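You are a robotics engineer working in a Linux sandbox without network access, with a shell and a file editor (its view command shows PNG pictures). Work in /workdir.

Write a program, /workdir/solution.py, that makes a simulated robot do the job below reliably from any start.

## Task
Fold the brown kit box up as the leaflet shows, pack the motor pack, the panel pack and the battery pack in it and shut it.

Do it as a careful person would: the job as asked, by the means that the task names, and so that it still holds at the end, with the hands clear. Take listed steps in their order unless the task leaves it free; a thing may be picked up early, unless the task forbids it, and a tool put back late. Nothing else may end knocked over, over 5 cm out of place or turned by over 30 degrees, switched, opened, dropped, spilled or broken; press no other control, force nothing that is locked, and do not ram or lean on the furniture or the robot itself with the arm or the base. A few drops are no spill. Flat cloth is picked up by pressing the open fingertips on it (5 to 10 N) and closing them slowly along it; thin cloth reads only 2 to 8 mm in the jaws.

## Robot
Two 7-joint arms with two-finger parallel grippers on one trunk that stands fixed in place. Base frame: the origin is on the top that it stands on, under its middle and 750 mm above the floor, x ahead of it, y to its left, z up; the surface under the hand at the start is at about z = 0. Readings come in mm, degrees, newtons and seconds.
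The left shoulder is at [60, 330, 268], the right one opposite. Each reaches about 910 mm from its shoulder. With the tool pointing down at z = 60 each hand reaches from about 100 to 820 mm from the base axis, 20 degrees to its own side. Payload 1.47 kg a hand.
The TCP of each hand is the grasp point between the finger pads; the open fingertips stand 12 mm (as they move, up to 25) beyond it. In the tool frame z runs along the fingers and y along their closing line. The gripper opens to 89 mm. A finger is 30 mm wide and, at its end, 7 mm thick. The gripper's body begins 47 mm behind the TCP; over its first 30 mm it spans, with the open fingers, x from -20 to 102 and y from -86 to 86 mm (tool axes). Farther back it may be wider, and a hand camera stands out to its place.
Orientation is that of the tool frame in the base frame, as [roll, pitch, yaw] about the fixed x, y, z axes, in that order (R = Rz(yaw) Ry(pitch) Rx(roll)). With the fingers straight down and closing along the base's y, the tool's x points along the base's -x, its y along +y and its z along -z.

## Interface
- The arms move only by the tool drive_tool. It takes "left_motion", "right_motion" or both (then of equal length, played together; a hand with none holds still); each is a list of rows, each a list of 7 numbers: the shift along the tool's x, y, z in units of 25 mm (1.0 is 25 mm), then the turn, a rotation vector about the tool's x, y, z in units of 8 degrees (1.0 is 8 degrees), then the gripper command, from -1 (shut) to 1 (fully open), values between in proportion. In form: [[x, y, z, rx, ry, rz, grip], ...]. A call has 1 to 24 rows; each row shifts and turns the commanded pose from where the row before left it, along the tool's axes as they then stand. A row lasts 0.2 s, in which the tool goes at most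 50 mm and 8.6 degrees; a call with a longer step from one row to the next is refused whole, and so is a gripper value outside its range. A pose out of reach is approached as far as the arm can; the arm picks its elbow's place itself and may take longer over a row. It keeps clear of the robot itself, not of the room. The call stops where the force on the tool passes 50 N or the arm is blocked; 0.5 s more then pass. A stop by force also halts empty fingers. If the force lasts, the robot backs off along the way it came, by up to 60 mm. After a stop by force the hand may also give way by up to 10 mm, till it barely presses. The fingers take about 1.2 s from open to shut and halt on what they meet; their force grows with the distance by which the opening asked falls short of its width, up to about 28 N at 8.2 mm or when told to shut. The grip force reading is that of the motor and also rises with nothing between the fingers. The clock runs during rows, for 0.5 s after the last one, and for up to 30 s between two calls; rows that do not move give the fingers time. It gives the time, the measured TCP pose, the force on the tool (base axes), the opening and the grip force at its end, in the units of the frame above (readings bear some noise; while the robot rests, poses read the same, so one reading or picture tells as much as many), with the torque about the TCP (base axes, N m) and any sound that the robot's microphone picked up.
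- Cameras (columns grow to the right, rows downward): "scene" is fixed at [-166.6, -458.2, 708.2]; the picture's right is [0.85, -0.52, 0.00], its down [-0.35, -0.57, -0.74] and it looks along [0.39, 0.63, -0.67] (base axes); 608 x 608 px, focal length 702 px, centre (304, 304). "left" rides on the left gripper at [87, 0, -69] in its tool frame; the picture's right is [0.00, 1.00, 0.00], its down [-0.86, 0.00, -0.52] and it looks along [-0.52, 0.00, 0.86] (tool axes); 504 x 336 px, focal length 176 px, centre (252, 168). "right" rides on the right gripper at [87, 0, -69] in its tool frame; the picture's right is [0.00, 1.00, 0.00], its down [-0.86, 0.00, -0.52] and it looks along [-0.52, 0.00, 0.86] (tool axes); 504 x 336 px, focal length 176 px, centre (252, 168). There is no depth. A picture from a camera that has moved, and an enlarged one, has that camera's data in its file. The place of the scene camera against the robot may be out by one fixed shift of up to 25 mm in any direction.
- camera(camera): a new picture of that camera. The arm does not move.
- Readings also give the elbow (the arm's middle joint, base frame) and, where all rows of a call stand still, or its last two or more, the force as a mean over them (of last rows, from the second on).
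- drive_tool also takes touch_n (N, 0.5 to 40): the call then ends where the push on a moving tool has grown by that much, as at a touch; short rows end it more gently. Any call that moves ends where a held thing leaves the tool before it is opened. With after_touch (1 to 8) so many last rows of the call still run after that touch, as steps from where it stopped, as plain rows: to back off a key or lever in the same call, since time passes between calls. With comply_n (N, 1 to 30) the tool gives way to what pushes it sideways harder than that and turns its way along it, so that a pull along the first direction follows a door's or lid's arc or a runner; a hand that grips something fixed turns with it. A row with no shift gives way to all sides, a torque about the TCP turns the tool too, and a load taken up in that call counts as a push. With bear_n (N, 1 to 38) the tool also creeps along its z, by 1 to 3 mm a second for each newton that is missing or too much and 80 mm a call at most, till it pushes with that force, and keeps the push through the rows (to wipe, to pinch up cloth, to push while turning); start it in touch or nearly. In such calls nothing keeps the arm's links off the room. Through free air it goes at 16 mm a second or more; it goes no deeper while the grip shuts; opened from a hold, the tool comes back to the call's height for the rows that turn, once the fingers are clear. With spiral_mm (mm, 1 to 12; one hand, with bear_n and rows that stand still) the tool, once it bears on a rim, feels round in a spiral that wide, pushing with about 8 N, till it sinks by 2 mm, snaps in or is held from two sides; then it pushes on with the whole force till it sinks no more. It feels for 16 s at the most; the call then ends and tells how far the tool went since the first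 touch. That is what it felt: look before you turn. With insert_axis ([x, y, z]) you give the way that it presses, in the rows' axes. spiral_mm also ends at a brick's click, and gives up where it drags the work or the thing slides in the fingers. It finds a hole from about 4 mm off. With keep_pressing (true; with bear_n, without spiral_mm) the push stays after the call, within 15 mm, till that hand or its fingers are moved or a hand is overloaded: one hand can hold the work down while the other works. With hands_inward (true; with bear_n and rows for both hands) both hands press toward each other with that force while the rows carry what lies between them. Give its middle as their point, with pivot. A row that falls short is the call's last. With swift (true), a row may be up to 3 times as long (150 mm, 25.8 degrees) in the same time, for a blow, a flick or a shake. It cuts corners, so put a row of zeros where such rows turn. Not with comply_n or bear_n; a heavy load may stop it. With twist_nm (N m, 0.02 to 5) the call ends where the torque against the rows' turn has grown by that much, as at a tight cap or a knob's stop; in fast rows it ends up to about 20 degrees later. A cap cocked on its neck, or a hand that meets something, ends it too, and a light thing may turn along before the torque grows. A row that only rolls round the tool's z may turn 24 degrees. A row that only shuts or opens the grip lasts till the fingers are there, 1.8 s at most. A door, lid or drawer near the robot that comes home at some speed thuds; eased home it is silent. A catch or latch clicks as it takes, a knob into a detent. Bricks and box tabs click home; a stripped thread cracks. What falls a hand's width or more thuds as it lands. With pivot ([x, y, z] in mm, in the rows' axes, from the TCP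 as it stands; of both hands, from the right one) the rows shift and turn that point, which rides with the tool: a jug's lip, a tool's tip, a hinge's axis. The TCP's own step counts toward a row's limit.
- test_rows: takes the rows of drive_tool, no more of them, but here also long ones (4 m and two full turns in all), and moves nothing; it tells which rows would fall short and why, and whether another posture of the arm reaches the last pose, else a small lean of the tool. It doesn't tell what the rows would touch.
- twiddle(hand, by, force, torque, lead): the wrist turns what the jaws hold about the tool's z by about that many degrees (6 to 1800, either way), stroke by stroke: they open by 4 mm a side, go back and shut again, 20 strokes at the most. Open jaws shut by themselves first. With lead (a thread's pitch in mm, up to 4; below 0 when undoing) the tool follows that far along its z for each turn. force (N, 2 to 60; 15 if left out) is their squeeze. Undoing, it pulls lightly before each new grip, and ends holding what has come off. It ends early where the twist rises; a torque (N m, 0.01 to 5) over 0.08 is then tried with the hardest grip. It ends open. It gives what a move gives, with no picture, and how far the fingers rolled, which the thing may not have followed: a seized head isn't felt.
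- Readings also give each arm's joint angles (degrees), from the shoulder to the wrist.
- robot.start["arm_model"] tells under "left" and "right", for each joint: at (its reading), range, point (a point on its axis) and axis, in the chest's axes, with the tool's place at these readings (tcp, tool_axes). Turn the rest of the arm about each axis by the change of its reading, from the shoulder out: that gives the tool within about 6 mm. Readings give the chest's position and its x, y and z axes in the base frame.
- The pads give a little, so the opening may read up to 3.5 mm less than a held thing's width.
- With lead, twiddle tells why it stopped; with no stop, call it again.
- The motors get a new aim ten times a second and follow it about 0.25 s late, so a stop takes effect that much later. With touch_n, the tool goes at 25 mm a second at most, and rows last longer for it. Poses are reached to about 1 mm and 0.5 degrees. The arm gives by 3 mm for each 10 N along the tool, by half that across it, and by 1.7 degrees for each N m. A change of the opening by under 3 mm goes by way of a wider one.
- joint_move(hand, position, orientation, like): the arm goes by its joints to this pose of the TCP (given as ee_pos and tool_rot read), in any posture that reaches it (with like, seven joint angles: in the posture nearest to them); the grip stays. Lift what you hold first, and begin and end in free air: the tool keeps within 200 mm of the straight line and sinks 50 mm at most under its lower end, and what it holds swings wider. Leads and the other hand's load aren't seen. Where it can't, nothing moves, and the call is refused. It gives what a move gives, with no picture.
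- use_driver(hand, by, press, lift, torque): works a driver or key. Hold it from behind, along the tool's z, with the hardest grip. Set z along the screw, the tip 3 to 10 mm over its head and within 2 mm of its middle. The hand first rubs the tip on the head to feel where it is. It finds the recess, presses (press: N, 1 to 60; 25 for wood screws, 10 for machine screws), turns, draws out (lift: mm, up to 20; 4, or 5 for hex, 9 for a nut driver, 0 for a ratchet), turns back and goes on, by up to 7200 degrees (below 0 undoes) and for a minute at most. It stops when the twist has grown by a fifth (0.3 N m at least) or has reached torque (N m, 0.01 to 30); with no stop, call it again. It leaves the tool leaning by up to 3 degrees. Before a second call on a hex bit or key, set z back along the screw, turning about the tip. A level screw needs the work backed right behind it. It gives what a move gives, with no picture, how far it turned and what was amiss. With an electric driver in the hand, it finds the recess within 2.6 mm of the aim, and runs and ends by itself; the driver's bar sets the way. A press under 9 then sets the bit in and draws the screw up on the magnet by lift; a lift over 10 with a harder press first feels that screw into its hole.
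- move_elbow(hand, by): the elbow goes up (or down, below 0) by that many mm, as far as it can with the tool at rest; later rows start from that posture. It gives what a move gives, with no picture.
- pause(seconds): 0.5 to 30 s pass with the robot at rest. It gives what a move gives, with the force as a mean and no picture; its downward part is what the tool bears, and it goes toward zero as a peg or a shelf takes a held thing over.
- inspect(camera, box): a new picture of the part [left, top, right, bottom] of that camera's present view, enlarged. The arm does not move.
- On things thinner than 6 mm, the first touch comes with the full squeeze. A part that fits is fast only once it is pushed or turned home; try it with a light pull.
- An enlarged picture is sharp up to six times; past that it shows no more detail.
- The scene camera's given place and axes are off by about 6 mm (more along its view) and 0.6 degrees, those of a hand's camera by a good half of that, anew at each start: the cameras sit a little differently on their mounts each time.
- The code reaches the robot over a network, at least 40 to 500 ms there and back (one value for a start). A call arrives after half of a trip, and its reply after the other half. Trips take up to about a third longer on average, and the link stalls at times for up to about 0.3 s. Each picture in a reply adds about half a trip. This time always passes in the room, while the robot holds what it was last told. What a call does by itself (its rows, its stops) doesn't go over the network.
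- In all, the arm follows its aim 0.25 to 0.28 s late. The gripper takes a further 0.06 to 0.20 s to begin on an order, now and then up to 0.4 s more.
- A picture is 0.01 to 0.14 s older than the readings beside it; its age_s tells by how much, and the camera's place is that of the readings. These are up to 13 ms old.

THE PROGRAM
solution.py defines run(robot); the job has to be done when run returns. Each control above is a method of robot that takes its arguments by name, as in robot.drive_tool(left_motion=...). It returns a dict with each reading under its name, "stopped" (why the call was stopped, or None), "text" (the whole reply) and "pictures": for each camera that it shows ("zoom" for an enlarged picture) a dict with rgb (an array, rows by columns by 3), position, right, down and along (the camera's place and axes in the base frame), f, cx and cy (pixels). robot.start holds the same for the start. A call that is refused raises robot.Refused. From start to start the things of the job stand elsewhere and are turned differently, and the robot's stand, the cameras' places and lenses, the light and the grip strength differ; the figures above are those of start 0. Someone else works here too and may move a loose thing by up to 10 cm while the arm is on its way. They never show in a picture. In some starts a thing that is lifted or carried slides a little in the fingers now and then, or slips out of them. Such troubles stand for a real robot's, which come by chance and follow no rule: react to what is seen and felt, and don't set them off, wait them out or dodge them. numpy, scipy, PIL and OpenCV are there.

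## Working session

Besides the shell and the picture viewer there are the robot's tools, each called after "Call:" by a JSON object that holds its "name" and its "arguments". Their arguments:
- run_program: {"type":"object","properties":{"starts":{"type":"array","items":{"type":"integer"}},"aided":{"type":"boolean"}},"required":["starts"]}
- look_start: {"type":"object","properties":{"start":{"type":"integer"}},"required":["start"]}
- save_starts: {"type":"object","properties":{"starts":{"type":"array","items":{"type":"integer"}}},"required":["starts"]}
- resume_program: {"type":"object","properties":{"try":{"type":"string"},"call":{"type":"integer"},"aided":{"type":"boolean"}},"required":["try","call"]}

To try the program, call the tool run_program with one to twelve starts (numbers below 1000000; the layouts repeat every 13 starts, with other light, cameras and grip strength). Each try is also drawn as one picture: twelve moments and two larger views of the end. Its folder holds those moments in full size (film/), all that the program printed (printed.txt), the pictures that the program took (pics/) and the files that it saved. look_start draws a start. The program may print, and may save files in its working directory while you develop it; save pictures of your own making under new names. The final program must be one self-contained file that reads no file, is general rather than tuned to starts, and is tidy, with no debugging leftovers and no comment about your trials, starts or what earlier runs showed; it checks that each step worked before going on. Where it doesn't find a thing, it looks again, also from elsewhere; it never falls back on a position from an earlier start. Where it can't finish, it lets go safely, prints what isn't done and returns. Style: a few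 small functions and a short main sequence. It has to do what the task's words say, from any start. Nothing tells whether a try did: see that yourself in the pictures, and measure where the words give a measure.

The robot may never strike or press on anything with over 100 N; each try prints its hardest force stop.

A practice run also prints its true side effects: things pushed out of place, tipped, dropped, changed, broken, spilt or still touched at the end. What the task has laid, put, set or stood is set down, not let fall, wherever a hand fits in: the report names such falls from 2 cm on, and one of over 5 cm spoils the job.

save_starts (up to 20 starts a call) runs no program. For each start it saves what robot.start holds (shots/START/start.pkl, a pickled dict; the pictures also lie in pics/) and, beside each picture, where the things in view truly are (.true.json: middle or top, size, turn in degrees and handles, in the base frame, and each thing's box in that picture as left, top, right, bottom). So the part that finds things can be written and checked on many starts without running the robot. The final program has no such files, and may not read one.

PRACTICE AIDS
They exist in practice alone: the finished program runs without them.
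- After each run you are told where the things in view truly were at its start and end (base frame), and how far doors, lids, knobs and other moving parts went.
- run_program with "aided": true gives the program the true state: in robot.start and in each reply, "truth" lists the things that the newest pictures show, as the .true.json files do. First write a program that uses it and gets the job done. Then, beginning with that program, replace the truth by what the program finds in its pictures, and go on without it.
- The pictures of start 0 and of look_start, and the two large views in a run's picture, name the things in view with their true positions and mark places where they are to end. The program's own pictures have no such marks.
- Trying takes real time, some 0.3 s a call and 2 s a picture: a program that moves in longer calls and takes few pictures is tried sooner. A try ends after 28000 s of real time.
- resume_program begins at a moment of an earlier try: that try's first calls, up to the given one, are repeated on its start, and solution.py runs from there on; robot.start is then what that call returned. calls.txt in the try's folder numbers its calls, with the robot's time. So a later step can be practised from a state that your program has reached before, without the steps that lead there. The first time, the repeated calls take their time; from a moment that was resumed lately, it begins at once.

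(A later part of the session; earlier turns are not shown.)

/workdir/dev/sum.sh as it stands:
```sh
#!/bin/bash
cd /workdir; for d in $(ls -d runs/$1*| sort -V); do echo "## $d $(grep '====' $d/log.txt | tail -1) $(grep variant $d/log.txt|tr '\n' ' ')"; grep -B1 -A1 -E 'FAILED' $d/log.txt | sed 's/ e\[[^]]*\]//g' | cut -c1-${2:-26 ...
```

Call:
{"name": "run_program", "arguments": {"starts": [0,1,2,3,5,7,8,9,11], "aided": true}}

```text
start 0: the program ran to its end; ended at 121 s after 65 calls; force stops 1, the hardest at 50 N; side effects: kit box is still touched; picture: runs/055_start0/film.png
truly, at the start (base frame, mm): brown kit box middle [163.0, 152.0, 2.0], turned 0.0 degrees; motor pack middle [318.0, -121.0, 22.0], turned 127.0 degrees; brown kit box inside top [163.0, 154.0, 3.0], turned 0.0 degrees; panel pack middle [252.0, -162.0, 17.0], turned 118.0 degrees; box leaflet middle [420.0, 187.0, 133.0], turned -88.0 degrees; pack board middle [252.0, -162.0, 4.0], turned 122.0 degrees; brown kit box right front ear middle [284.0, 56.0, 2.0], turned to -0.0 degrees (shut 90.0, open 0.0); brown kit box right side middle [284.0, 153.0, 2.0], turned to 0.0 degrees (shut 90.0, open 0.0); brown kit box right back ear middle [283.0, 248.0, 2.0], turned to 0.0 degrees (shut 90.0, open 0.0); brown kit box inner wall middle [164.0, 2.0, 2.0], turned to 0.0 degrees (shut 90.0, open 0.0); brown kit box wall top middle [164.0, 29.0, 2.0], turned to -0.0 degrees (shut 90.0, open 0.0); brown kit box right lid wing middle [272.0, 342.0, 2.0], turned to 0.0 degrees (shut 90.0, open 0.0); brown kit box front wall middle [164.0, 57.0, 2.0], turned to -0.0 degrees (shut 90.0, open 0.0)
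truly, at the end (base frame, mm): brown kit box middle [205.0, 147.0, 2.0], turned 7.0 degrees; brown kit box inside top [205.0, 149.0, 3.0], turned 7.0 degrees; brown kit box left side middle [86.0, 132.0, 2.0], turned to 0.5 degrees (shut 90.0, open 0.0); brown kit box right side middle [307.0, 160.0, 25.0], turned to 75.0 degrees (shut 90.0, open 0.0); brown kit box right back ear middle [273.0, 230.0, 32.0], turned to 77.7 degrees (shut 90.0, open 0.0); brown kit box right front ear middle [289.0, 83.0, 32.0], turned to 78.2 degrees (shut 90.0, open 0.0); brown kit box left front ear middle [98.0, 36.0, 2.0], turned to 0.1 degrees (shut 90.0, open 0.0); brown kit box left back ear middle [74.0, 227.0, 2.0], turned to 0.2 degrees (shut 90.0, open 0.0); brown kit box back wall middle [194.0, 242.0, 2.0], turned to 0.0 degrees (shut 90.0, open 0.0); brown kit box front wall middle [217.0, 52.0, 2.0], turned to 0.1 degrees (shut 90.0, open 0.0); brown kit box wall top middle [220.0, 25.0, 2.0], turned to -0.0 degrees (shut 90.0, open 0.0); brown kit box inner wall middle [224.0, -2.0, 2.0], turned to -0.0 degrees (shut 90.0, open 0.0); box leaflet middle [420.0, 187.0, 133.0], turned -88.0 degrees; brown kit box lid middle [182.0, 332.0, 2.0], turned to -0.0 degrees (shut 90.0, open 0.0); brown kit box right lid wing middle [291.0, 348.0, 2.0], turned to 0.0 degrees (shut 90.0, open 0.0)
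truly, parts that move: brown kit box right front ear turns from 90 (shut) to 0 (open) degrees: -0 at the start, -23.5 to 152.6 on the way, 78.2 at the end; brown kit box right side turns from 90 (shut) to 0 (open) degrees: 0 at the start, 0 to 145.7 on the way, 75 at the end; brown kit box right back ear turns from 90 (shut) to 0 (open) degrees: 0 at the start, -23.5 to 151.1 on the way, 77.7 at the end; brown kit box inner wall turns from 90 (shut) to 0 (open) degrees: 0 at the start, 0 to 0 on the way, -0 at the end; brown kit box wall top turns from 90 (shut) to 0 (open) degrees: -0 at the start, -0 to -0 on the way, -0 at the end; brown kit box right lid wing turns from 90 (shut) to 0 (open) degrees: 0 at the start, 0 to 0 on the way, 0 at the end; brown kit box front wall turns from 90 (shut) to 0 (open) degrees: -0 at the start, -0 to 0.1 on the way, 0.1 at the end; brown kit box lid turns from 90 (shut) to 0 (open) degrees: 0 at the start, -0.1 to 0 on the way, -0 at the end

start 1: the program ran to its end; ended at 121 s after 63 calls; force stops 1, the hardest at 50 N; side effects: kit box is still touched; picture: runs/055_start1/film.png
truly, at the start (base frame, mm): brown kit box middle [180.0, 150.0, 2.0], turned -16.0 degrees; motor pack middle [270.0, -349.0, 22.0], turned 22.0 degrees; brown kit box inside top [180.0, 152.0, 3.0], turned -16.0 degrees; panel pack middle [247.0, -274.0, 17.0], turned 13.0 degrees; battery pack middle [223.0, -200.0, 18.0], turned 25.0 degrees; box leaflet middle [515.0, -29.0, 133.0], turned -108.0 degrees; brown kit box right side middle [296.0, 117.0, 2.0], turned to 0.0 degrees (shut 90.0, open 0.0); brown kit box right front ear middle [268.0, 23.0, 2.0], turned to -0.0 degrees (shut 90.0, open 0.0);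 pack board middle [247.0, -274.0, 4.0], turned 17.0 degrees; brown kit box right back ear middle [322.0, 208.0, 2.0], turned to 0.0 degrees (shut 90.0, open 0.0); brown kit box front wall middle [153.0, 58.0, 2.0], turned to -0.0 degrees (shut 90.0, open 0.0); brown kit box wall top middle [145.0, 32.0, 2.0], turned to -0.0 degrees (shut 90.0, open 0.0); brown kit box right lid wing middle [339.0, 301.0, 2.0], turned to 0.0 degrees (shut 90.0, open 0.0); brown kit box inner wall middle [138.0, 6.0, 2.0], turned to 0.0 degrees (shut 90.0, open 0.0); brown kit box back wall middle [207.0, 242.0, 2.0], turned to -0.0 degrees (shut 90.0, open 0.0); brown kit box lid middle [232.0, 329.0, 2.0], turned to 0.0 degrees (shut 90.0, open 0.0)
truly, at the end (base frame, mm): brown kit box middle [203.0, 148.0, 2.0], turned 7.0 degrees; motor pack middle [270.0, -349.0, 22.0], turned 22.0 degrees; brown kit box inside top [203.0, 150.0, 3.0], turned 7.0 degrees; panel pack middle [247.0, -274.0, 17.0], turned 13.0 degrees; battery pack middle [223.0, -200.0, 18.0], turned 25.0 degrees; brown kit box left side middle [83.0, 132.0, 2.0], turned to 0.8 degrees (shut 90.0, open 0.0); brown kit box right side middle [305.0, 161.0, 25.0], turned to 76.2 degrees (shut 90.0, open 0.0); brown kit box right back ear middle [270.0, 230.0, 31.0], turned to 79.4 degrees (shut 90.0, open 0.0); brown kit box right front ear middle [287.0, 83.0, 32.0], turned to 76.8 degrees (shut 90.0, open 0.0); brown kit box left back ear middle [71.0, 227.0, 2.0], turned to 0.3 degrees (shut 90.0, open 0.0); brown kit box left front ear middle [96.0, 36.0, 2.0], turned to 0.1 degrees (shut 90.0, open 0.0); brown kit box back wall middle [191.0, 243.0, 2.0], turned to 0.0 degrees (shut 90.0, open 0.0); brown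 kit box front wall middle [215.0, 53.0, 2.0], turned to 0.0 degrees (shut 90.0, open 0.0); brown kit box wall top middle [219.0, 26.0, 2.0], turned to -0.0 degrees (shut 90.0, open 0.0); brown kit box inner wall middle [222.0, -1.0, 2.0], turned to -0.0 degrees (shut 90.0, open 0.0); brown kit box lid middle [179.0, 333.0, 2.0], turned to 0.0 degrees (shut 90.0, open 0.0)
truly, parts that move: brown kit box right side turns from 90 (shut) to 0 (open) degrees: 0 at the start, 0 to 147.8 on the way, 76.2 at the end; brown kit box right front ear turns from 90 (shut) to 0 (open) degrees: -0 at the start, -28.6 to 149.6 on the way, 76.8 at the end; brown kit box right back ear turns from 90 (shut) to 0 (open) degrees: 0 at the start, -28.6 to 154 on the way, 79.4 at the end; brown kit box front wall turns from 90 (shut) to 0 (open) degrees: -0 at the start, -0 to 0.1 on the way, 0 at the end; brown kit box wall top turns from 90 (shut) to 0 (open) degrees: -0 at the start, -0 to -0 on the way, -0 at the end; brown kit box right lid wing turns from 90 (shut) to 0 (open) degrees: 0 at the start, 0 to 0 on the way, 0 at the end; brown kit box inner wall turns from 90 (shut) to 0 (open) degrees: 0 at the start, 0 to 0 on the way, -0 at the end; brown kit box back wall turns from 90 (shut) to 0 (open) degrees: -0 at the start, -0.1 to 0.2 on the way, 0 at the end

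start 2: the program ran to its end; ended at 16 s after 9 calls; force stops 1, the hardest at 50 N; side effects: kit box is still touched; picture: runs/055_start2/film.png
truly, at the start (base frame, mm): brown kit box middle [164.0, -141.0, 2.0], turned -12.0 degrees; motor pack middle [84.0, -575.0, 22.0], turned -52.0 degrees; brown kit box inside top [164.0, -139.0, 3.0], turned -12.0 degrees; panel pack middle [149.0, -532.0, 17.0], turned -61.0 degrees; battery pack middle [215.0, -490.0, 18.0], turned -49.0 degrees; box leaflet middle [462.0, -191.0, 133.0], turned -106.0 degrees; brown kit box right back ear middle [301.0, -71.0, 2.0], turned to 0.0 degrees (shut 90.0, open 0.0); brown kit box right lid wing middle [309.0, 23.0, 2.0], turned to 0.0 degrees (shut 90.0, open 0.0); pack board middle [149.0, -532.0, 4.0], turned -57.0 degrees; brown kit box right side middle [282.0, -165.0, 2.0], turned to 0.0 degrees (shut 90.0, open 0.0); yellow t-shirt middle [101.0, -1023.0, 36.0]; brown kit box back wall middle [183.0, -47.0, 2.0], turned to -0.0 degrees (shut 90.0, open 0.0); brown kit box lid middle [201.0, 42.0, 2.0], turned to 0.0 degrees (shut 90.0, open 0.0); brown kit box lid flap middle [218.0, 126.0, 2.0], turned to 0.0 degrees (shut 90.0, open 0.0); brown kit box right front ear middle [262.0, -260.0, 2.0], turned to -0.0 degrees (shut 90.0, open 0.0); blue tray middle [195.0, -1035.0, 20.0], turned -90.0 degrees
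truly, at the end (base frame, mm): brown kit box middle [159.0, -110.0, 2.0], turned -12.0 degrees; brown kit box inside top [159.0, -108.0, 3.0], turned -12.0 degrees; battery pack middle [215.0, -490.0, 18.0], turned -49.0 degrees; brown kit box back wall middle [179.0, -16.0, 2.0], turned to 0.0 degrees (shut 90.0, open 0.0); brown kit box left back ear middle [61.0, 9.0, 2.0], turned to 0.2 degrees (shut 90.0, open 0.0); brown kit box lid middle [198.0, 72.0, 2.0], turned to -0.1 degrees (shut 90.0, open 0.0); brown kit box left side middle [41.0, -84.0, 2.0], turned to 0.4 degrees (shut 90.0, open 0.0); brown kit box right back ear middle [297.0, -42.0, 2.0], turned to 0.2 degrees (shut 90.0, open 0.0); brown kit box right side middle [277.0, -135.0, 2.0], turned to 0.3 degrees (shut 90.0, open 0.0); brown kit box left lid wing middle [91.0, 98.0, 2.0], turned to 0.0 degrees (shut 90.0, open 0.0); brown kit box front wall middle [138.0, -203.0, 2.0], turned to 0.2 degrees (shut 90.0, open 0.0); brown kit box right lid wing middle [307.0, 52.0, 2.0], turned to 0.1 degrees (shut 90.0, open 0.0); brown kit box wall top middle [133.0, -230.0, 2.0], turned to -0.0 degrees (shut 90.0, open 0.0); brown kit box left front ear middle [20.0, -179.0, 2.0], turned to 0.3 degrees (shut 90.0, open 0.0); brown kit box lid flap middle [217.0, 156.0, 2.0], turned to 0.0 degrees (shut 90.0, open 0.0); brown kit box right front ear middle [256.0, -231.0, 2.0], turned to 0.3 degrees (shut 90.0, open 0.0)
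truly, parts that move: brown kit box right back ear turns from 90 (shut) to 0 (open) degrees: 0 at the start, 0 to 0.2 on the way, 0.2 at the end; brown kit box right lid wing turns from 90 (shut) to 0 (open) degrees: 0 at the start, 0 to 0.1 on the way, 0.1 at the end; brown kit box right side turns from 90 (shut) to 0 (open) degrees: 0 at the start, 0 to 0.3 on the way, 0.3 at the end; brown kit box back wall turns from 90 (shut) to 0 (open) degrees: -0 at the start, -0 to 0.1 on the way, 0 at the end; brown kit box lid turns from 90 (shut) to 0 (open) degrees: 0 at the start, -0.1 to 0 on the way, -0.1 at the end; brown kit box lid flap turns from 90 (shut) to 0 (open) degrees: 0 at the start, 0 to 0 on the way, 0 at the end; brown kit box right front ear turns from 90 (shut) to 0 (open) degrees: -0 at the start, -0 to 0.3 on the way, 0.3 at the end; brown kit box left lid wing turns from 90 (shut) to 0 (open) degrees: 0 at the start, 0 to 0 on the way, 0 at the end

start 3: the program ran to its end; ended at 493 s after 237 calls; force stops 0; side effects: none; picture: runs/055_start3/film.png
truly, at the start (base frame, mm): brown kit box middle [174.0, 145.0, 2.0], turned -12.0 degrees; motor pack middle [197.0, -169.0, 22.0], turned -63.0 degrees; brown kit box inside top [174.0, 147.0, 3.0], turned -12.0 degrees; panel pack middle [270.0, -140.0, 17.0], turned -72.0 degrees; battery pack middle [342.0, -111.0, 18.0], turned -60.0 degrees; box leaflet middle [473.0, 211.0, 133.0], turned -81.0 degrees; brown kit box right back ear middle [312.0, 213.0, 2.0], turned to 0.0 degrees (shut 90.0, open 0.0); brown kit box right side middle [292.0, 120.0, 2.0], turned to 0.0 degrees (shut 90.0, open 0.0); brown kit box right lid wing middle [321.0, 307.0, 2.0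], turned to 0.0 degrees (shut 90.0, open 0.0); pack board middle [270.0, -140.0, 4.0], turned -68.0 degrees; brown kit box right front ear middle [272.0, 25.0, 2.0], turned to -0.0 degrees (shut 90.0, open 0.0); brown kit box back wall middle [194.0, 239.0, 2.0], turned to -0.0 degrees (shut 90.0, open 0.0); brown kit box lid middle [213.0, 327.0, 2.0], turned to 0.0 degrees (shut 90.0, open 0.0); brown kit box lid flap middle [231.0, 411.0, 2.0], turned to 0.0 degrees (shut 90.0, open 0.0); brown kit box front wall middle [154.0, 52.0, 2.0], turned to -0.0 degrees (shut 90.0, open 0.0); brown kit box wall top middle [148.0, 25.0, 2.0], turned to -0.0 degrees (shut 90.0, open 0.0)
truly, at the end (base frame, mm): brown kit box middle [184.0, 38.0, 2.0], turned 0.0 degrees; brown kit box inside top [184.0, 39.0, 3.0], turned 0.0 degrees; panel pack middle [223.0, 30.0, 12.0], turned -180.0 degrees; battery pack middle [143.0, 63.0, 13.0], turned -179.0 degrees; brown kit box wall top middle [184.0, -31.0, 50.0], turned to 87.9 degrees (shut 90.0, open 0.0); brown kit box right front ear middle [252.0, -31.0, 26.0], turned to 89.6 degrees (shut 90.0, open 0.0); brown kit box lid middle [184.0, 45.0, 47.0], turned to 94.9 degrees (shut 90.0, open 0.0); brown kit box inner wall middle [184.0, -27.0, 26.0], turned to 91.2 degrees (shut 90.0, open 0.0); brown kit box front wall middle [184.0, -34.0, 26.0], turned to 89.4 degrees (shut 90.0, open 0.0); brown kit box lid flap middle [184.0, -23.0, 24.0], turned to 84.7 degrees (shut 90.0, open 0.0); brown kit box right lid wing middle [275.0, 43.0, 28.0], turned to 93.6 degrees (shut 90.0, open 0.0); brown kit box right side middle [281.0, 38.0, 26.0], turned to 89.6 degrees (shut 90.0, open 0.0); brown kit box right back ear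 middle [254.0, 106.0, 26.0], turned to 89.4 degrees (shut 90.0, open 0.0); brown kit box back wall middle [184.0, 110.0, 26.0], turned to 87.6 degrees (shut 90.0, open 0.0); brown kit box left lid wing middle [93.0, 42.0, 28.0], turned to 92.7 degrees (shut 90.0, open 0.0); pack board middle [270.0, -140.0, 4.0], turned -68.0 degrees
truly, parts that move: brown kit box right back ear turns from 90 (shut) to 0 (open) degrees: 0 at the start, -27.7 to 172 on the way, 89.4 at the end; brown kit box right side turns from 90 (shut) to 0 (open) degrees: 0 at the start, 0 to 147.3 on the way, 89.6 at the end; brown kit box right lid wing turns from 90 (shut) to 0 (open) degrees: 0 at the start, 0 to 172 on the way, 93.6 at the end; brown kit box right front ear turns from 90 (shut) to 0 (open) degrees: -0 at the start, -27.7 to 151.2 on the way, 89.6 at the end; brown kit box back wall turns from 90 (shut) to 0 (open) degrees: -0 at the start, -0.4 to 90.6 on the way, 87.6 at the end; brown kit box lid turns from 90 (shut) to 0 (open) degrees: 0 at the start, -2.1 to 94.9 on the way, 94.9 at the end; brown kit box lid flap turns from 90 (shut) to 0 (open) degrees: 0 at the start, 0 to 127.4 on the way, 84.7 at the end; brown kit box front wall turns from 90 (shut) to 0 (open) degrees: -0 at the start, -0.2 to 90.6 on the way, 89.4 at the end

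start 5: the program ran to its end; ended at 112 s after 63 calls; force stops 1, the hardest at 50 N; side effects: kit box is still touched; picture: runs/055_start5/film.png
truly, at the start (base frame, mm): brown kit box middle [175.0, 171.0, 2.0], turned -4.0 degrees; motor pack middle [196.0, -201.0, 22.0], turned 89.0 degrees; brown kit box inside top [175.0, 172.0, 3.0], turned -4.0 degrees; panel pack middle [118.0, -193.0, 17.0], turned 80.0 degrees; battery pack middle [40.0, -186.0, 18.0], turned 92.0 degrees; box leaflet middle [442.0, 124.0, 133.0], turned -88.0 degrees; brown kit box right front ear middle [288.0, 64.0, 2.0], turned to -0.0 degrees (shut 90.0, open 0.0); brown kit box right side middle [295.0, 162.0, 2.0], turned to 0.0 degrees (shut 90.0, open 0.0); brown kit box right back ear middle [302.0, 257.0, 2.0], turned to 0.0 degrees (shut 90.0, open 0.0); brown kit box front wall middle [168.0, 75.0, 2.0], turned to -0.0 degrees (shut 90.0, open 0.0); brown kit box wall top middle [166.0, 48.0, 2.0], turned to -0.0 degrees (shut 90.0, open 0.0); brown kit box inner wall middle [164.0, 21.0, 2.0], turned to 0.0 degrees (shut 90.0, open 0.0); brown kit box back wall middle [182.0, 266.0, 2.0], turned to -0.0 degrees (shut 90.0, open 0.0); pack board middle [118.0, -193.0, 4.0], turned 84.0 degrees; brown kit box right lid wing middle [299.0, 351.0, 2.0], turned to 0.0 degrees (shut 90.0, open 0.0); brown kit box lid middle [189.0, 356.0, 2.0], turned to 0.0 degrees (shut 90.0, open 0.0)
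truly, at the end (base frame, mm): brown kit box middle [202.0, 149.0, 2.0], turned 7.0 degrees; motor pack middle [196.0, -201.0, 22.0], turned 89.0 degrees; brown kit box inside top [202.0, 151.0, 3.0], turned 7.0 degrees; panel pack middle [118.0, -193.0, 17.0], turned 80.0 degrees; battery pack middle [40.0, -186.0, 18.0], turned 92.0 degrees; brown kit box left side middle [82.0, 136.0, 2.0], turned to 0.8 degrees (shut 90.0, open 0.0); brown kit box right side middle [304.0, 161.0, 25.0], turned to 75.8 degrees (shut 90.0, open 0.0); brown kit box right back ear middle [270.0, 232.0, 31.0], turned to 77.9 degrees (shut 90.0, open 0.0); brown kit box right front ear middle [285.0, 83.0, 32.0], turned to 76.3 degrees (shut 90.0, open 0.0); brown kit box left front ear middle [93.0, 39.0, 2.0], turned to 0.2 degrees (shut 90.0, open 0.0); brown kit box left back ear middle [71.0, 230.0, 2.0], turned to 0.3 degrees (shut 90.0, open 0.0); brown kit box back wall middle [191.0, 245.0, 2.0], turned to 0.0 degrees (shut 90.0, open 0.0); brown kit box front wall middle [213.0, 54.0, 2.0], turned to 0.2 degrees (shut 90.0, open 0.0); brown kit box wall top middle [216.0, 27.0, 2.0], turned to 0.0 degrees (shut 90.0, open 0.0); brown kit box inner wall middle [219.0, 0.0, 2.0], turned to -0.0 degrees (shut 90.0, open 0.0); box leaflet middle [442.0, 124.0, 133.0], turned -88.0 degrees
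truly, parts that move: brown kit box right front ear turns from 90 (shut) to 0 (open) degrees: -0 at the start, -28 to 149.5 on the way, 76.3 at the end; brown kit box right side turns from 90 (shut) to 0 (open) degrees: 0 at the start, 0 to 147.4 on the way, 75.8 at the end; brown kit box right back ear turns from 90 (shut) to 0 (open) degrees: 0 at the start, -28 to 153.7 on the way, 77.9 at the end; brown kit box front wall turns from 90 (shut) to 0 (open) degrees: -0 at the start, -0 to 0.2 on the way, 0.2 at the end; brown kit box wall top turns from 90 (shut) to 0 (open) degrees: -0 at the start, -0 to -0 on the way, 0 at the end; brown kit box inner wall turns from 90 (shut) to 0 (open) degrees: 0 at the start, 0 to 0 on the way, -0 at the end; brown kit box back wall turns from 90 (shut) to 0 (open) degrees: -0 at the start, -0.1 to 0.2 on the way, 0 at the end; brown kit box right lid wing turns from 90 (shut) to 0 (open) degrees: 0 at the start, 0 to 0.3 on the way, 0.3 at the end

start 7: the program ran to its end; ended at 10 s after 5 calls; force stops 0; side effects: none; picture: runs/055_start7/film.png
truly, at the start (base frame, mm): brown kit box middle [70.0, -152.0, 2.0], turned -177.0 degrees; motor pack middle [216.0, 192.0, 22.0], turned 105.0 degrees; brown kit box inside top [70.0, -153.0, 3.0], turned -177.0 degrees; panel pack middle [139.0, 178.0, 17.0], turned 96.0 degrees; battery pack middle [62.0, 164.0, 18.0], turned 108.0 degrees; brown kit box left front ear middle [185.0, -47.0, 2.0], turned to -0.0 degrees (shut 90.0, open 0.0); brown kit box left side middle [191.0, -145.0, 2.0], turned to 0.0 degrees (shut 90.0, open 0.0)
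truly, at the end (base frame, mm): brown kit box middle [70.0, -152.0, 2.0], turned -177.0 degrees; motor pack middle [216.0, 192.0, 22.0], turned 105.0 degrees; brown kit box inside top [70.0, -153.0, 3.0], turned -177.0 degrees; panel pack middle [139.0, 178.0, 17.0], turned 96.0 degrees; battery pack middle [62.0, 164.0, 18.0], turned 108.0 degrees; brown kit box front wall middle [65.0, -56.0, 2.0], turned to -0.0 degrees (shut 90.0, open 0.0); brown kit box left side middle [191.0, -145.0, 2.0], turned to 0.0 degrees (shut 90.0, open 0.0); brown kit box wall top middle [63.0, -29.0, 2.0], turned to -0.0 degrees (shut 90.0, open 0.0); brown kit box back wall middle [76.0, -247.0, 2.0], turned to -0.0 degrees (shut 90.0, open 0.0); brown kit box left front ear middle [185.0, -47.0, 2.0], turned to -0.0 degrees (shut 90.0, open 0.0); brown kit box inner wall middle [61.0, -2.0, 2.0], turned to 0.0 degrees (shut 90.0, open 0.0); brown kit box right side middle [-50.0, -159.0, 2.0], turned to 0.0 degrees (shut 90.0, open 0.0); brown kit box left back ear middle [196.0, -240.0, 2.0], turned to 0.0 degrees (shut 90.0, open 0.0); brown kit box right front ear middle [-56.0, -61.0, 2.0], turned to -0.0 degrees (shut 90.0, open 0.0); brown kit box right back ear middle [-45.0, -254.0, 2.0], turned to 0.0 degrees (shut 90.0, open 0.0); brown kit box lid middle [81.0, -338.0, 2.0], turned to 0.0 degrees (shut 90.0, open 0.0)
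truly, parts that move: brown kit box left front ear turns from 90 (shut) to 0 (open) degrees: -0 at the start, -0 to -0 on the way, -0 at the end; brown kit box left side turns from 90 (shut) to 0 (open) degrees: 0 at the start, 0 to 0 on the way, 0 at the end; brown kit box left lid wing turns from 90 (shut) to 0 (open) degrees: 0 at the start, 0 to 0 on the way, 0 at the end; brown kit box left back ear turns from 90 (shut) to 0 (open) degrees: 0 at the start, 0 to 0 on the way, 0 at the end; brown kit box lid turns from 90 (shut) to 0 (open) degrees: 0 at the start, 0 to 0 on the way, 0 at the end; brown kit box lid flap turns from 90 (shut) to 0 (open) degrees: 0 at the start, 0 to 0 on the way, 0 at the end; brown kit box back wall turns from 90 (shut) to 0 (open) degrees: -0 at the start, -0 to -0 on the way, -0 at the end; brown kit box inner wall turns from 90 (shut) to 0 (open) degrees: 0 at the start, 0 to 0 on the way, 0 at the end

start 8: the program ran to its end; ended at 466 s after 210 calls; force stops 0; side effects: kit box lid is still touched; picture: runs/055_start8/film.png
truly, at the start (base frame, mm): brown kit box middle [151.0, -144.0, 2.0], turned -176.0 degrees; motor pack middle [200.0, 269.0, 22.0], turned -178.0 degrees; brown kit box inside top [151.0, -146.0, 3.0], turned -176.0 degrees; panel pack middle [195.0, 191.0, 17.0], turned 173.0 degrees; battery pack middle [191.0, 114.0, 18.0], turned -175.0 degrees; brown kit box left side middle [271.0, -137.0, 2.0], turned to 0.0 degrees (shut 90.0, open 0.0); brown kit box left back ear middle [277.0, -232.0, 2.0], turned to 0.0 degrees (shut 90.0, open 0.0); brown kit box left front ear middle [265.0, -40.0, 2.0], turned to -0.0 degrees (shut 90.0, open 0.0); brown kit box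 left lid wing middle [273.0, -326.0, 2.0], turned to 0.0 degrees (shut 90.0, open 0.0); brown kit box back wall middle [157.0, -240.0, 2.0], turned to -0.0 degrees (shut 90.0, open 0.0); brown kit box front wall middle [145.0, -49.0, 2.0], turned to -0.0 degrees (shut 90.0, open 0.0); brown kit box lid middle [162.0, -330.0, 2.0], turned to 0.0 degrees (shut 90.0, open 0.0); brown kit box wall top middle [143.0, -21.0, 2.0], turned to -0.0 degrees (shut 90.0, open 0.0); brown kit box inner wall middle [142.0, 5.0, 2.0], turned to 0.0 degrees (shut 90.0, open 0.0); pack board middle [195.0, 191.0, 4.0], turned 177.0 degrees; brown kit box lid flap middle [168.0, -416.0, 2.0], turned to 0.0 degrees (shut 90.0, open 0.0)
truly, at the end (base frame, mm): brown kit box middle [183.0, -38.0, 2.0], turned -180.0 degrees; motor pack middle [144.0, -8.0, 17.0], turned -179.0 degrees; brown kit box inside top [183.0, -40.0, 3.0], turned -180.0 degrees; panel pack middle [223.0, -33.0, 12.0], turned -179.0 degrees; battery pack middle [145.0, -64.0, 13.0], turned -179.0 degrees; brown kit box lid flap middle [183.0, -15.0, 154.0], turned to 72.2 degrees (shut 90.0, open 0.0); brown kit box wall top middle [183.0, 31.0, 50.0], turned to 87.7 degrees (shut 90.0, open 0.0); brown kit box front wall middle [183.0, 34.0, 26.0], turned to 89.4 degrees (shut 90.0, open 0.0); brown kit box inner wall middle [183.0, 27.0, 26.0], turned to 91.5 degrees (shut 90.0, open 0.0); brown kit box left lid wing middle [273.0, -55.0, 97.0], turned to 96.0 degrees (shut 90.0, open 0.0); brown kit box lid middle [183.0, -71.0, 105.0], turned to 33.8 degrees (shut 90.0, open 0.0); brown kit box right side middle [86.0, -38.0, 26.0], turned to 89.2 degrees (shut 90.0, open 0.0); brown kit box right lid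 wing middle [93.0, -55.0, 97.0], turned to 94.2 degrees (shut 90.0, open 0.0); brown kit box left side middle [280.0, -38.0, 26.0], turned to 89.8 degrees (shut 90.0, open 0.0); brown kit box left back ear middle [253.0, -105.0, 26.0], turned to 91.7 degrees (shut 90.0, open 0.0); brown kit box back wall middle [183.0, -109.0, 26.0], turned to 90.6 degrees (shut 90.0, open 0.0)
truly, parts that move: brown kit box left side turns from 90 (shut) to 0 (open) degrees: 0 at the start, 0 to 147 on the way, 89.8 at the end; brown kit box left back ear turns from 90 (shut) to 0 (open) degrees: 0 at the start, -27.1 to 172 on the way, 91.7 at the end; brown kit box left front ear turns from 90 (shut) to 0 (open) degrees: -0 at the start, -27.1 to 152.2 on the way, 89.6 at the end; brown kit box left lid wing turns from 90 (shut) to 0 (open) degrees: 0 at the start, 0 to 172 on the way, 96 at the end; brown kit box back wall turns from 90 (shut) to 0 (open) degrees: -0 at the start, -0.2 to 90.6 on the way, 90.6 at the end; brown kit box front wall turns from 90 (shut) to 0 (open) degrees: -0 at the start, -0.2 to 90.6 on the way, 89.4 at the end; brown kit box lid turns from 90 (shut) to 0 (open) degrees: 0 at the start, -0.9 to 34.2 on the way, 33.8 at the end; brown kit box wall top turns from 90 (shut) to 0 (open) degrees: -0 at the start, -0 to 88.1 on the way, 87.7 at the end

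start 9: the program ran to its end; ended at 477 s after 226 calls; force stops 0; side effects: kit box roll is still touched; kit box lid is still touched; picture: runs/055_start9/film.png
truly, at the start (base frame, mm): brown kit box middle [195.0, -161.0, 2.0], turned 161.0 degrees; motor pack middle [211.0, 194.0, 22.0], turned 94.0 degrees; brown kit box inside top [195.0, -163.0, 3.0], turned 161.0 degrees; panel pack middle [133.0, 195.0, 17.0], turned 85.0 degrees; battery pack middle [55.0, 197.0, 18.0], turned 97.0 degrees; brown kit box left front ear middle [341.0, -107.0, 2.0], turned to -0.0 degrees (shut 90.0, open 0.0); brown kit box left side middle [310.0, -200.0, 2.0], turned to 0.0 degrees (shut 90.0, open 0.0); brown kit box wall top middle [234.0, -44.0, 2.0], turned to -0.0 degrees (shut 90.0, open 0.0); brown kit box front wall middle [226.0, -70.0, 2.0], turned to -0.0 degrees (shut 90.0, open 0.0); brown kit box inner wall middle [243.0, -19.0, 2.0], turned to 0.0 degrees (shut 90.0, open 0.0); brown kit box left back ear middle [279.0, -290.0, 2.0], turned to 0.0 degrees (shut 90.0, open 0.0); brown kit box back wall middle [165.0, -252.0, 2.0], turned to -0.0 degrees (shut 90.0, open 0.0); pack board middle [133.0, 195.0, 4.0], turned 89.0 degrees; brown kit box left lid wing middle [240.0, -376.0, 2.0], turned to 0.0 degrees (shut 90.0, open 0.0); brown kit box right front ear middle [112.0, -31.0, 2.0], turned to -0.0 degrees (shut 90.0, open 0.0)
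truly, at the end (base frame, mm): brown kit box middle [184.0, -40.0, 2.0], turned -180.0 degrees; motor pack middle [145.0, -13.0, 17.0], turned -180.0 degrees; brown kit box inside top [184.0, -42.0, 3.0], turned -180.0 degrees; panel pack middle [225.0, -36.0, 12.0], turned -180.0 degrees; battery pack middle [144.0, -67.0, 13.0], turned -180.0 degrees; brown kit box lid flap middle [184.0, -18.0, 150.0], turned to 81.6 degrees (shut 90.0, open 0.0); brown kit box wall top middle [183.0, 28.0, 50.0], turned to 86.9 degrees (shut 90.0, open 0.0); brown kit box front wall middle [183.0, 31.0, 26.0], turned to 89.4 degrees (shut 90.0, open 0.0); brown kit box inner wall middle [183.0, 24.0, 26.0], turned to 92.2 degrees (shut 90.0, open 0.0); brown kit box left lid wing middle [273.0, -56.0, 96.0], turned to 97.4 degrees (shut 90.0, open 0.0); brown kit box lid middle [184.0, -73.0, 104.0], turned to 34.4 degrees (shut 90.0, open 0.0); brown kit box right side middle [87.0, -41.0, 26.0], turned to 89.1 degrees (shut 90.0, open 0.0); brown kit box right lid wing middle [93.0, -57.0, 96.0], turned to 94.2 degrees (shut 90.0, open 0.0); brown kit box left front ear middle [251.0, 28.0, 26.0], turned to 89.6 degrees (shut 90.0, open 0.0); brown kit box left side middle [280.0, -40.0, 26.0], turned to 89.7 degrees (shut 90.0, open 0.0); brown kit box left back ear middle [254.0, -107.0, 26.0], turned to 92.0 degrees (shut 90.0, open 0.0)
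truly, parts that move: brown kit box left front ear turns from 90 (shut) to 0 (open) degrees: -0 at the start, -23.5 to 154.9 on the way, 89.6 at the end; brown kit box left side turns from 90 (shut) to 0 (open) degrees: 0 at the start, 0 to 145.7 on the way, 89.7 at the end; brown kit box wall top turns from 90 (shut) to 0 (open) degrees: -0 at the start, -0 to 87.3 on the way, 86.9 at the end; brown kit box front wall turns from 90 (shut) to 0 (open) degrees: -0 at the start, -0.2 to 90.6 on the way, 89.4 at the end; brown kit box inner wall turns from 90 (shut) to 0 (open) degrees: 0 at the start, 0 to 109.6 on the way, 92.2 at the end; brown kit box left back ear turns from 90 (shut) to 0 (open) degrees: 0 at the start, -23.5 to 172 on the way, 92 at the end; brown kit box back wall turns from 90 (shut) to 0 (open) degrees: -0 at the start, -0.6 to 90.6 on the way, 90.6 at the end; brown kit box left lid wing turns from 90 (shut) to 0 (open) degrees: 0 at the start, 0 to 172 on the way, 97.4 at the end

start 11: the program ran to its end; ended at 18 s after 10 calls; force stops 1, the hardest at 50 N; side effects: kit box is still touched; picture: runs/055_start11/film.png
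truly, at the start (base frame, mm): brown kit box middle [158.0, 107.0, 2.0], turned 7.0 degrees; motor pack middle [90.0, -182.0, 22.0], turned -78.0 degrees; brown kit box inside top [157.0, 109.0, 3.0], turned 7.0 degrees; panel pack middle [167.0, -173.0, 17.0], turned -87.0 degrees; battery pack middle [245.0, -163.0, 18.0], turned -75.0 degrees; box leaflet middle [440.0, 1.0, 133.0], turned -84.0 degrees; brown kit box right side middle [277.0, 123.0, 2.0], turned to 0.0 degrees (shut 90.0, open 0.0); brown kit box right front ear middle [290.0, 26.0, 2.0], turned to -0.0 degrees (shut 90.0, open 0.0); brown kit box right back ear middle [265.0, 217.0, 2.0], turned to 0.0 degrees (shut 90.0, open 0.0); pack board middle [167.0, -173.0, 4.0], turned -83.0 degrees; brown kit box front wall middle [170.0, 12.0, 2.0], turned to -0.0 degrees (shut 90.0, open 0.0); brown kit box inner wall middle [177.0, -41.0, 2.0], turned to 0.0 degrees (shut 90.0, open 0.0); brown kit box wall top middle [173.0, -15.0, 2.0], turned to -0.0 degrees (shut 90.0, open 0.0); brown kit box right lid wing middle [242.0, 309.0, 2.0], turned to 0.0 degrees (shut 90.0, open 0.0); brown kit box back wall middle [145.0, 202.0, 2.0], turned to -0.0 degrees (shut 90.0, open 0.0)
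truly, at the end (base frame, mm): brown kit box middle [154.0, 114.0, 2.0], turned 7.0 degrees; motor pack middle [90.0, -182.0, 22.0], turned -78.0 degrees; brown kit box inside top [154.0, 115.0, 3.0], turned 7.0 degrees; battery pack middle [245.0, -163.0, 18.0], turned -75.0 degrees; brown kit box front wall middle [167.0, 19.0, 2.0], turned to 0.0 degrees (shut 90.0, open 0.0); brown kit box right side middle [274.0, 129.0, 2.0], turned to 0.2 degrees (shut 90.0, open 0.0); brown kit box wall top middle [170.0, -9.0, 2.0], turned to -0.0 degrees (shut 90.0, open 0.0); brown kit box back wall middle [142.0, 208.0, 2.0], turned to -0.0 degrees (shut 90.0, open 0.0); brown kit box right front ear middle [286.0, 32.0, 2.0], turned to 0.0 degrees (shut 90.0, open 0.0); brown kit box inner wall middle [174.0, -35.0, 2.0], turned to -0.0 degrees (shut 90.0, open 0.0); brown kit box left side middle [35.0, 98.0, 2.0], turned to 0.1 degrees (shut 90.0, open 0.0); brown kit box right back ear middle [262.0, 223.0, 2.0], turned to 0.1 degrees (shut 90.0, open 0.0); brown kit box left front ear middle [47.0, 1.0, 2.0], turned to 0.0 degrees (shut 90.0, open 0.0); brown kit box left back ear middle [23.0, 192.0, 2.0], turned to 0.1 degrees (shut 90.0, open 0.0); brown kit box lid middle [130.0, 298.0, 2.0], turned to 0.0 degrees (shut 90.0, open 0.0); brown kit box right lid wing middle [239.0, 315.0, 2.0], turned to 0.1 degrees (shut 90.0, open 0.0)
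truly, parts that move: brown kit box right side turns from 90 (shut) to 0 (open) degrees: 0 at the start, 0 to 0.2 on the way, 0.2 at the end; brown kit box right front ear turns from 90 (shut) to 0 (open) degrees: -0 at the start, -0 to -0 on the way, 0 at the end; brown kit box right back ear turns from 90 (shut) to 0 (open) degrees: 0 at the start, 0 to 0.1 on the way, 0.1 at the end; brown kit box front wall turns from 90 (shut) to 0 (open) degrees: -0 at the start, -0 to -0 on the way, 0 at the end; brown kit box inner wall turns from 90 (shut) to 0 (open) degrees: 0 at the start, 0 to 0 on the way, -0 at the end; brown kit box wall top turns from 90 (shut) to 0 (open) degrees: -0 at the start, -0 to -0 on the way, -0 at the end; brown kit box right lid wing turns from 90 (shut) to 0 (open) degrees: 0 at the start, 0 to 0.1 on the way, 0.1 at the end; brown kit box back wall turns from 90 (shut) to 0 (open) degrees: -0 at the start, -0 to -0 on the way, -0 at the end
```

```bash
cd /workdir; dev/sum.sh 055
```

```text
## runs/055_start0 ==== far_side done, calls 48 
   ! 64 stopped in row 2 (left hand): the force on the tool passed its limit at 50 N (the readings are from after the stop); the commanded pose is now the measured one
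FAILED stopped in row 2 (left hand): the force on the tool passed its limit at 50 N (the readings are from after the stop); the commanded pose is now the measured one
at 120s  N[66.7  2.4 29.3] F[-0.5 -0.   1.8] o0 j[100 -23 -72 165 -30  33  85] F[-113.5   -6.2   25.8] F[ 1.  -0.4  1.3] o45 j[ 59  21  29 131 -27  33  13] fbe=78 ffe=78 fs=75 box[17 -1  2] 0 t0
## runs/055_start1 ==== far_side done, calls 47 
   ! 62 stopped in row 2 (left hand): the force on the tool passed its limit at 50 N (the readings are from after the stop); the commanded pose is now the measured one
FAILED stopped in row 2 (left hand): the force on the tool passed its limit at 50 N (the readings are from after the stop); the commanded pose is now the measured one
at 120s  N[63.4  2.  29.2] F[-0.3  0.8  1.8] o0 j[100 -23 -72 165 -31  34  86] F[-117.6   -2.5   25.3] F[0.8 0.2 0.5] o45 j[ 55  23  34 129 -31  34  15] fbe=79 ffe=77 fs=76 box[15 -3  2] 0 t0
## runs/055_start2 ==== get_ready done, calls 3 
   ! 8 stopped in row 4 (right hand): the force on the tool passed its limit at 50 N (the readings are from after the stop); the commanded pose is now the measured one
FAILED stopped in row 4 (right hand): the force on the tool passed its limit at 50 N (the readings are from after the stop); the commanded pose is now the measured one
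at 16s  N[ 65.3 494.9 354.3] F[ 0.1 -0.8  0.4] o89 j[  2 -40  -1 130   0  90 -89] F[-25.6  93.6  27.3] F[-0.4 -1.2  1.5] o0 j[ 51  -5  22 163   5  21  79]  box[-11  29   2] 0 t0
## runs/055_start3 ==== shut_lid done, calls 236 variant 125 
bw=88 fw=89 iw=91 nfe=90 lid=95 lf=85 fbe=89 ffe=90 flw=94 fs=90 wt=88 box[0 4 2] -1 t0
## runs/055_start5 ==== far_side done, calls 47 
   ! 62 stopped in row 3 (left hand): the force on the tool passed its limit at 50 N (the readings are from after the stop); the commanded pose is now the measured one
FAILED stopped in row 3 (left hand): the force on the tool passed its limit at 50 N (the readings are from after the stop); the commanded pose is now the measured one
at 112s  N[66.9  1.8 29. ] F[0.9 0.4 3.4] o0 j[ 99 -23 -72 165 -32  33  86] F[-110.5   -6.8   26.5] F[-0.4 -0.3  0.1] o45 j[ 59  21  29 131 -27  32  12] fbe=78 ffe=76 fs=76 box[14 -2  2] 0 t0
## runs/055_start7 ==== get_ready done, calls 3 
   ! 4 left hand out of reach, approached as far as the arm can: row 11 (row 11: the arm would meet the other arm; short by 7.0 mm and 0.0 degrees)
FAILED a pose was out of reach
at 10s  N[249.9 191.5 353.8] F[-0.1  0.2 -0.4] o89 j[  1 -40   0 131   0  89 -90] F[ 21.1 -19.8 244.9] F[-0.5 -1.  -0.5] o0 j[ 60  -2  26 116   1  66  88]  box[0 0 2] -0 t0
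## runs/055_start8 ==== pack_all done, calls 202 variant 140 
   ! 209 left hand out of reach, approached as far as the arm can: row 1 (row 1: the arm would meet the robot's body; short by 8.0 mm and 0.0 degrees)
FAILED a pose was out of reach
at 465s  N[ 50.5 -22.2 152.3] F[0.1 0.7 0.9] o80 j[ 94 -24 -35 152 -15  43  72] F[-44.8 -84.1  77.8] F[-0.5 -0.1  0.3] o0 j[ 71 -25  17 176  71   8  20] fw=89 iw=92 fbe=92 ffe=90 flw=96 fs=90 lid=34 lf=72 nfe=90 ns=89 wt=88 box[0 0 2] -0 t0
## runs/055_start9 ==== pack_all done, calls 217 variant 170 
   ! 225 left hand out of reach, approached as far as the arm can: row 1 (row 1: the arm would meet the robot's body; short by 13.0 mm and 0.0 degrees)
FAILED a pose was out of reach
at 476s  N[ 49.8 -22.3 150.5] F[0.1 1.4 0.8] o81 j[ 91 -23 -32 152 -13  42  69] F[-45.4 -79.7  73.1] F[-0.3 -0.3  2.7] o0 j[ 92 -24 -15 181  26  -2  51] bw=91 fw=89 iw=92 fbe=92 ffe=90 flw=97 fs=90 lid=34 lf=82 nfe=90 wt=87 box[1 0 2] -0 t0
## runs/055_start11 ==== get_ready done, calls 3 
   ! 9 stopped in row 3 (right hand): the force on the tool passed its limit at 50 N (the readings are from after the stop); the commanded pose is now the measured one
FAILED stopped in row 3 (right hand): the force on the tool passed its limit at 50 N (the readings are from after the stop); the commanded pose is now the measured one
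at 17s  N[197.6 200.6 354.7] F[-0.4 -0.8  0.1] o89 j[  2 -40  -1 130   0  90 -90] F[ 16.9 -11.9  27.7] F[ 0.3 -0.   0.5] o0 j[ 62  16  13 135  -7  29  73]  box[-3  7  2] 0 t0
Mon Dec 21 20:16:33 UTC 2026
```

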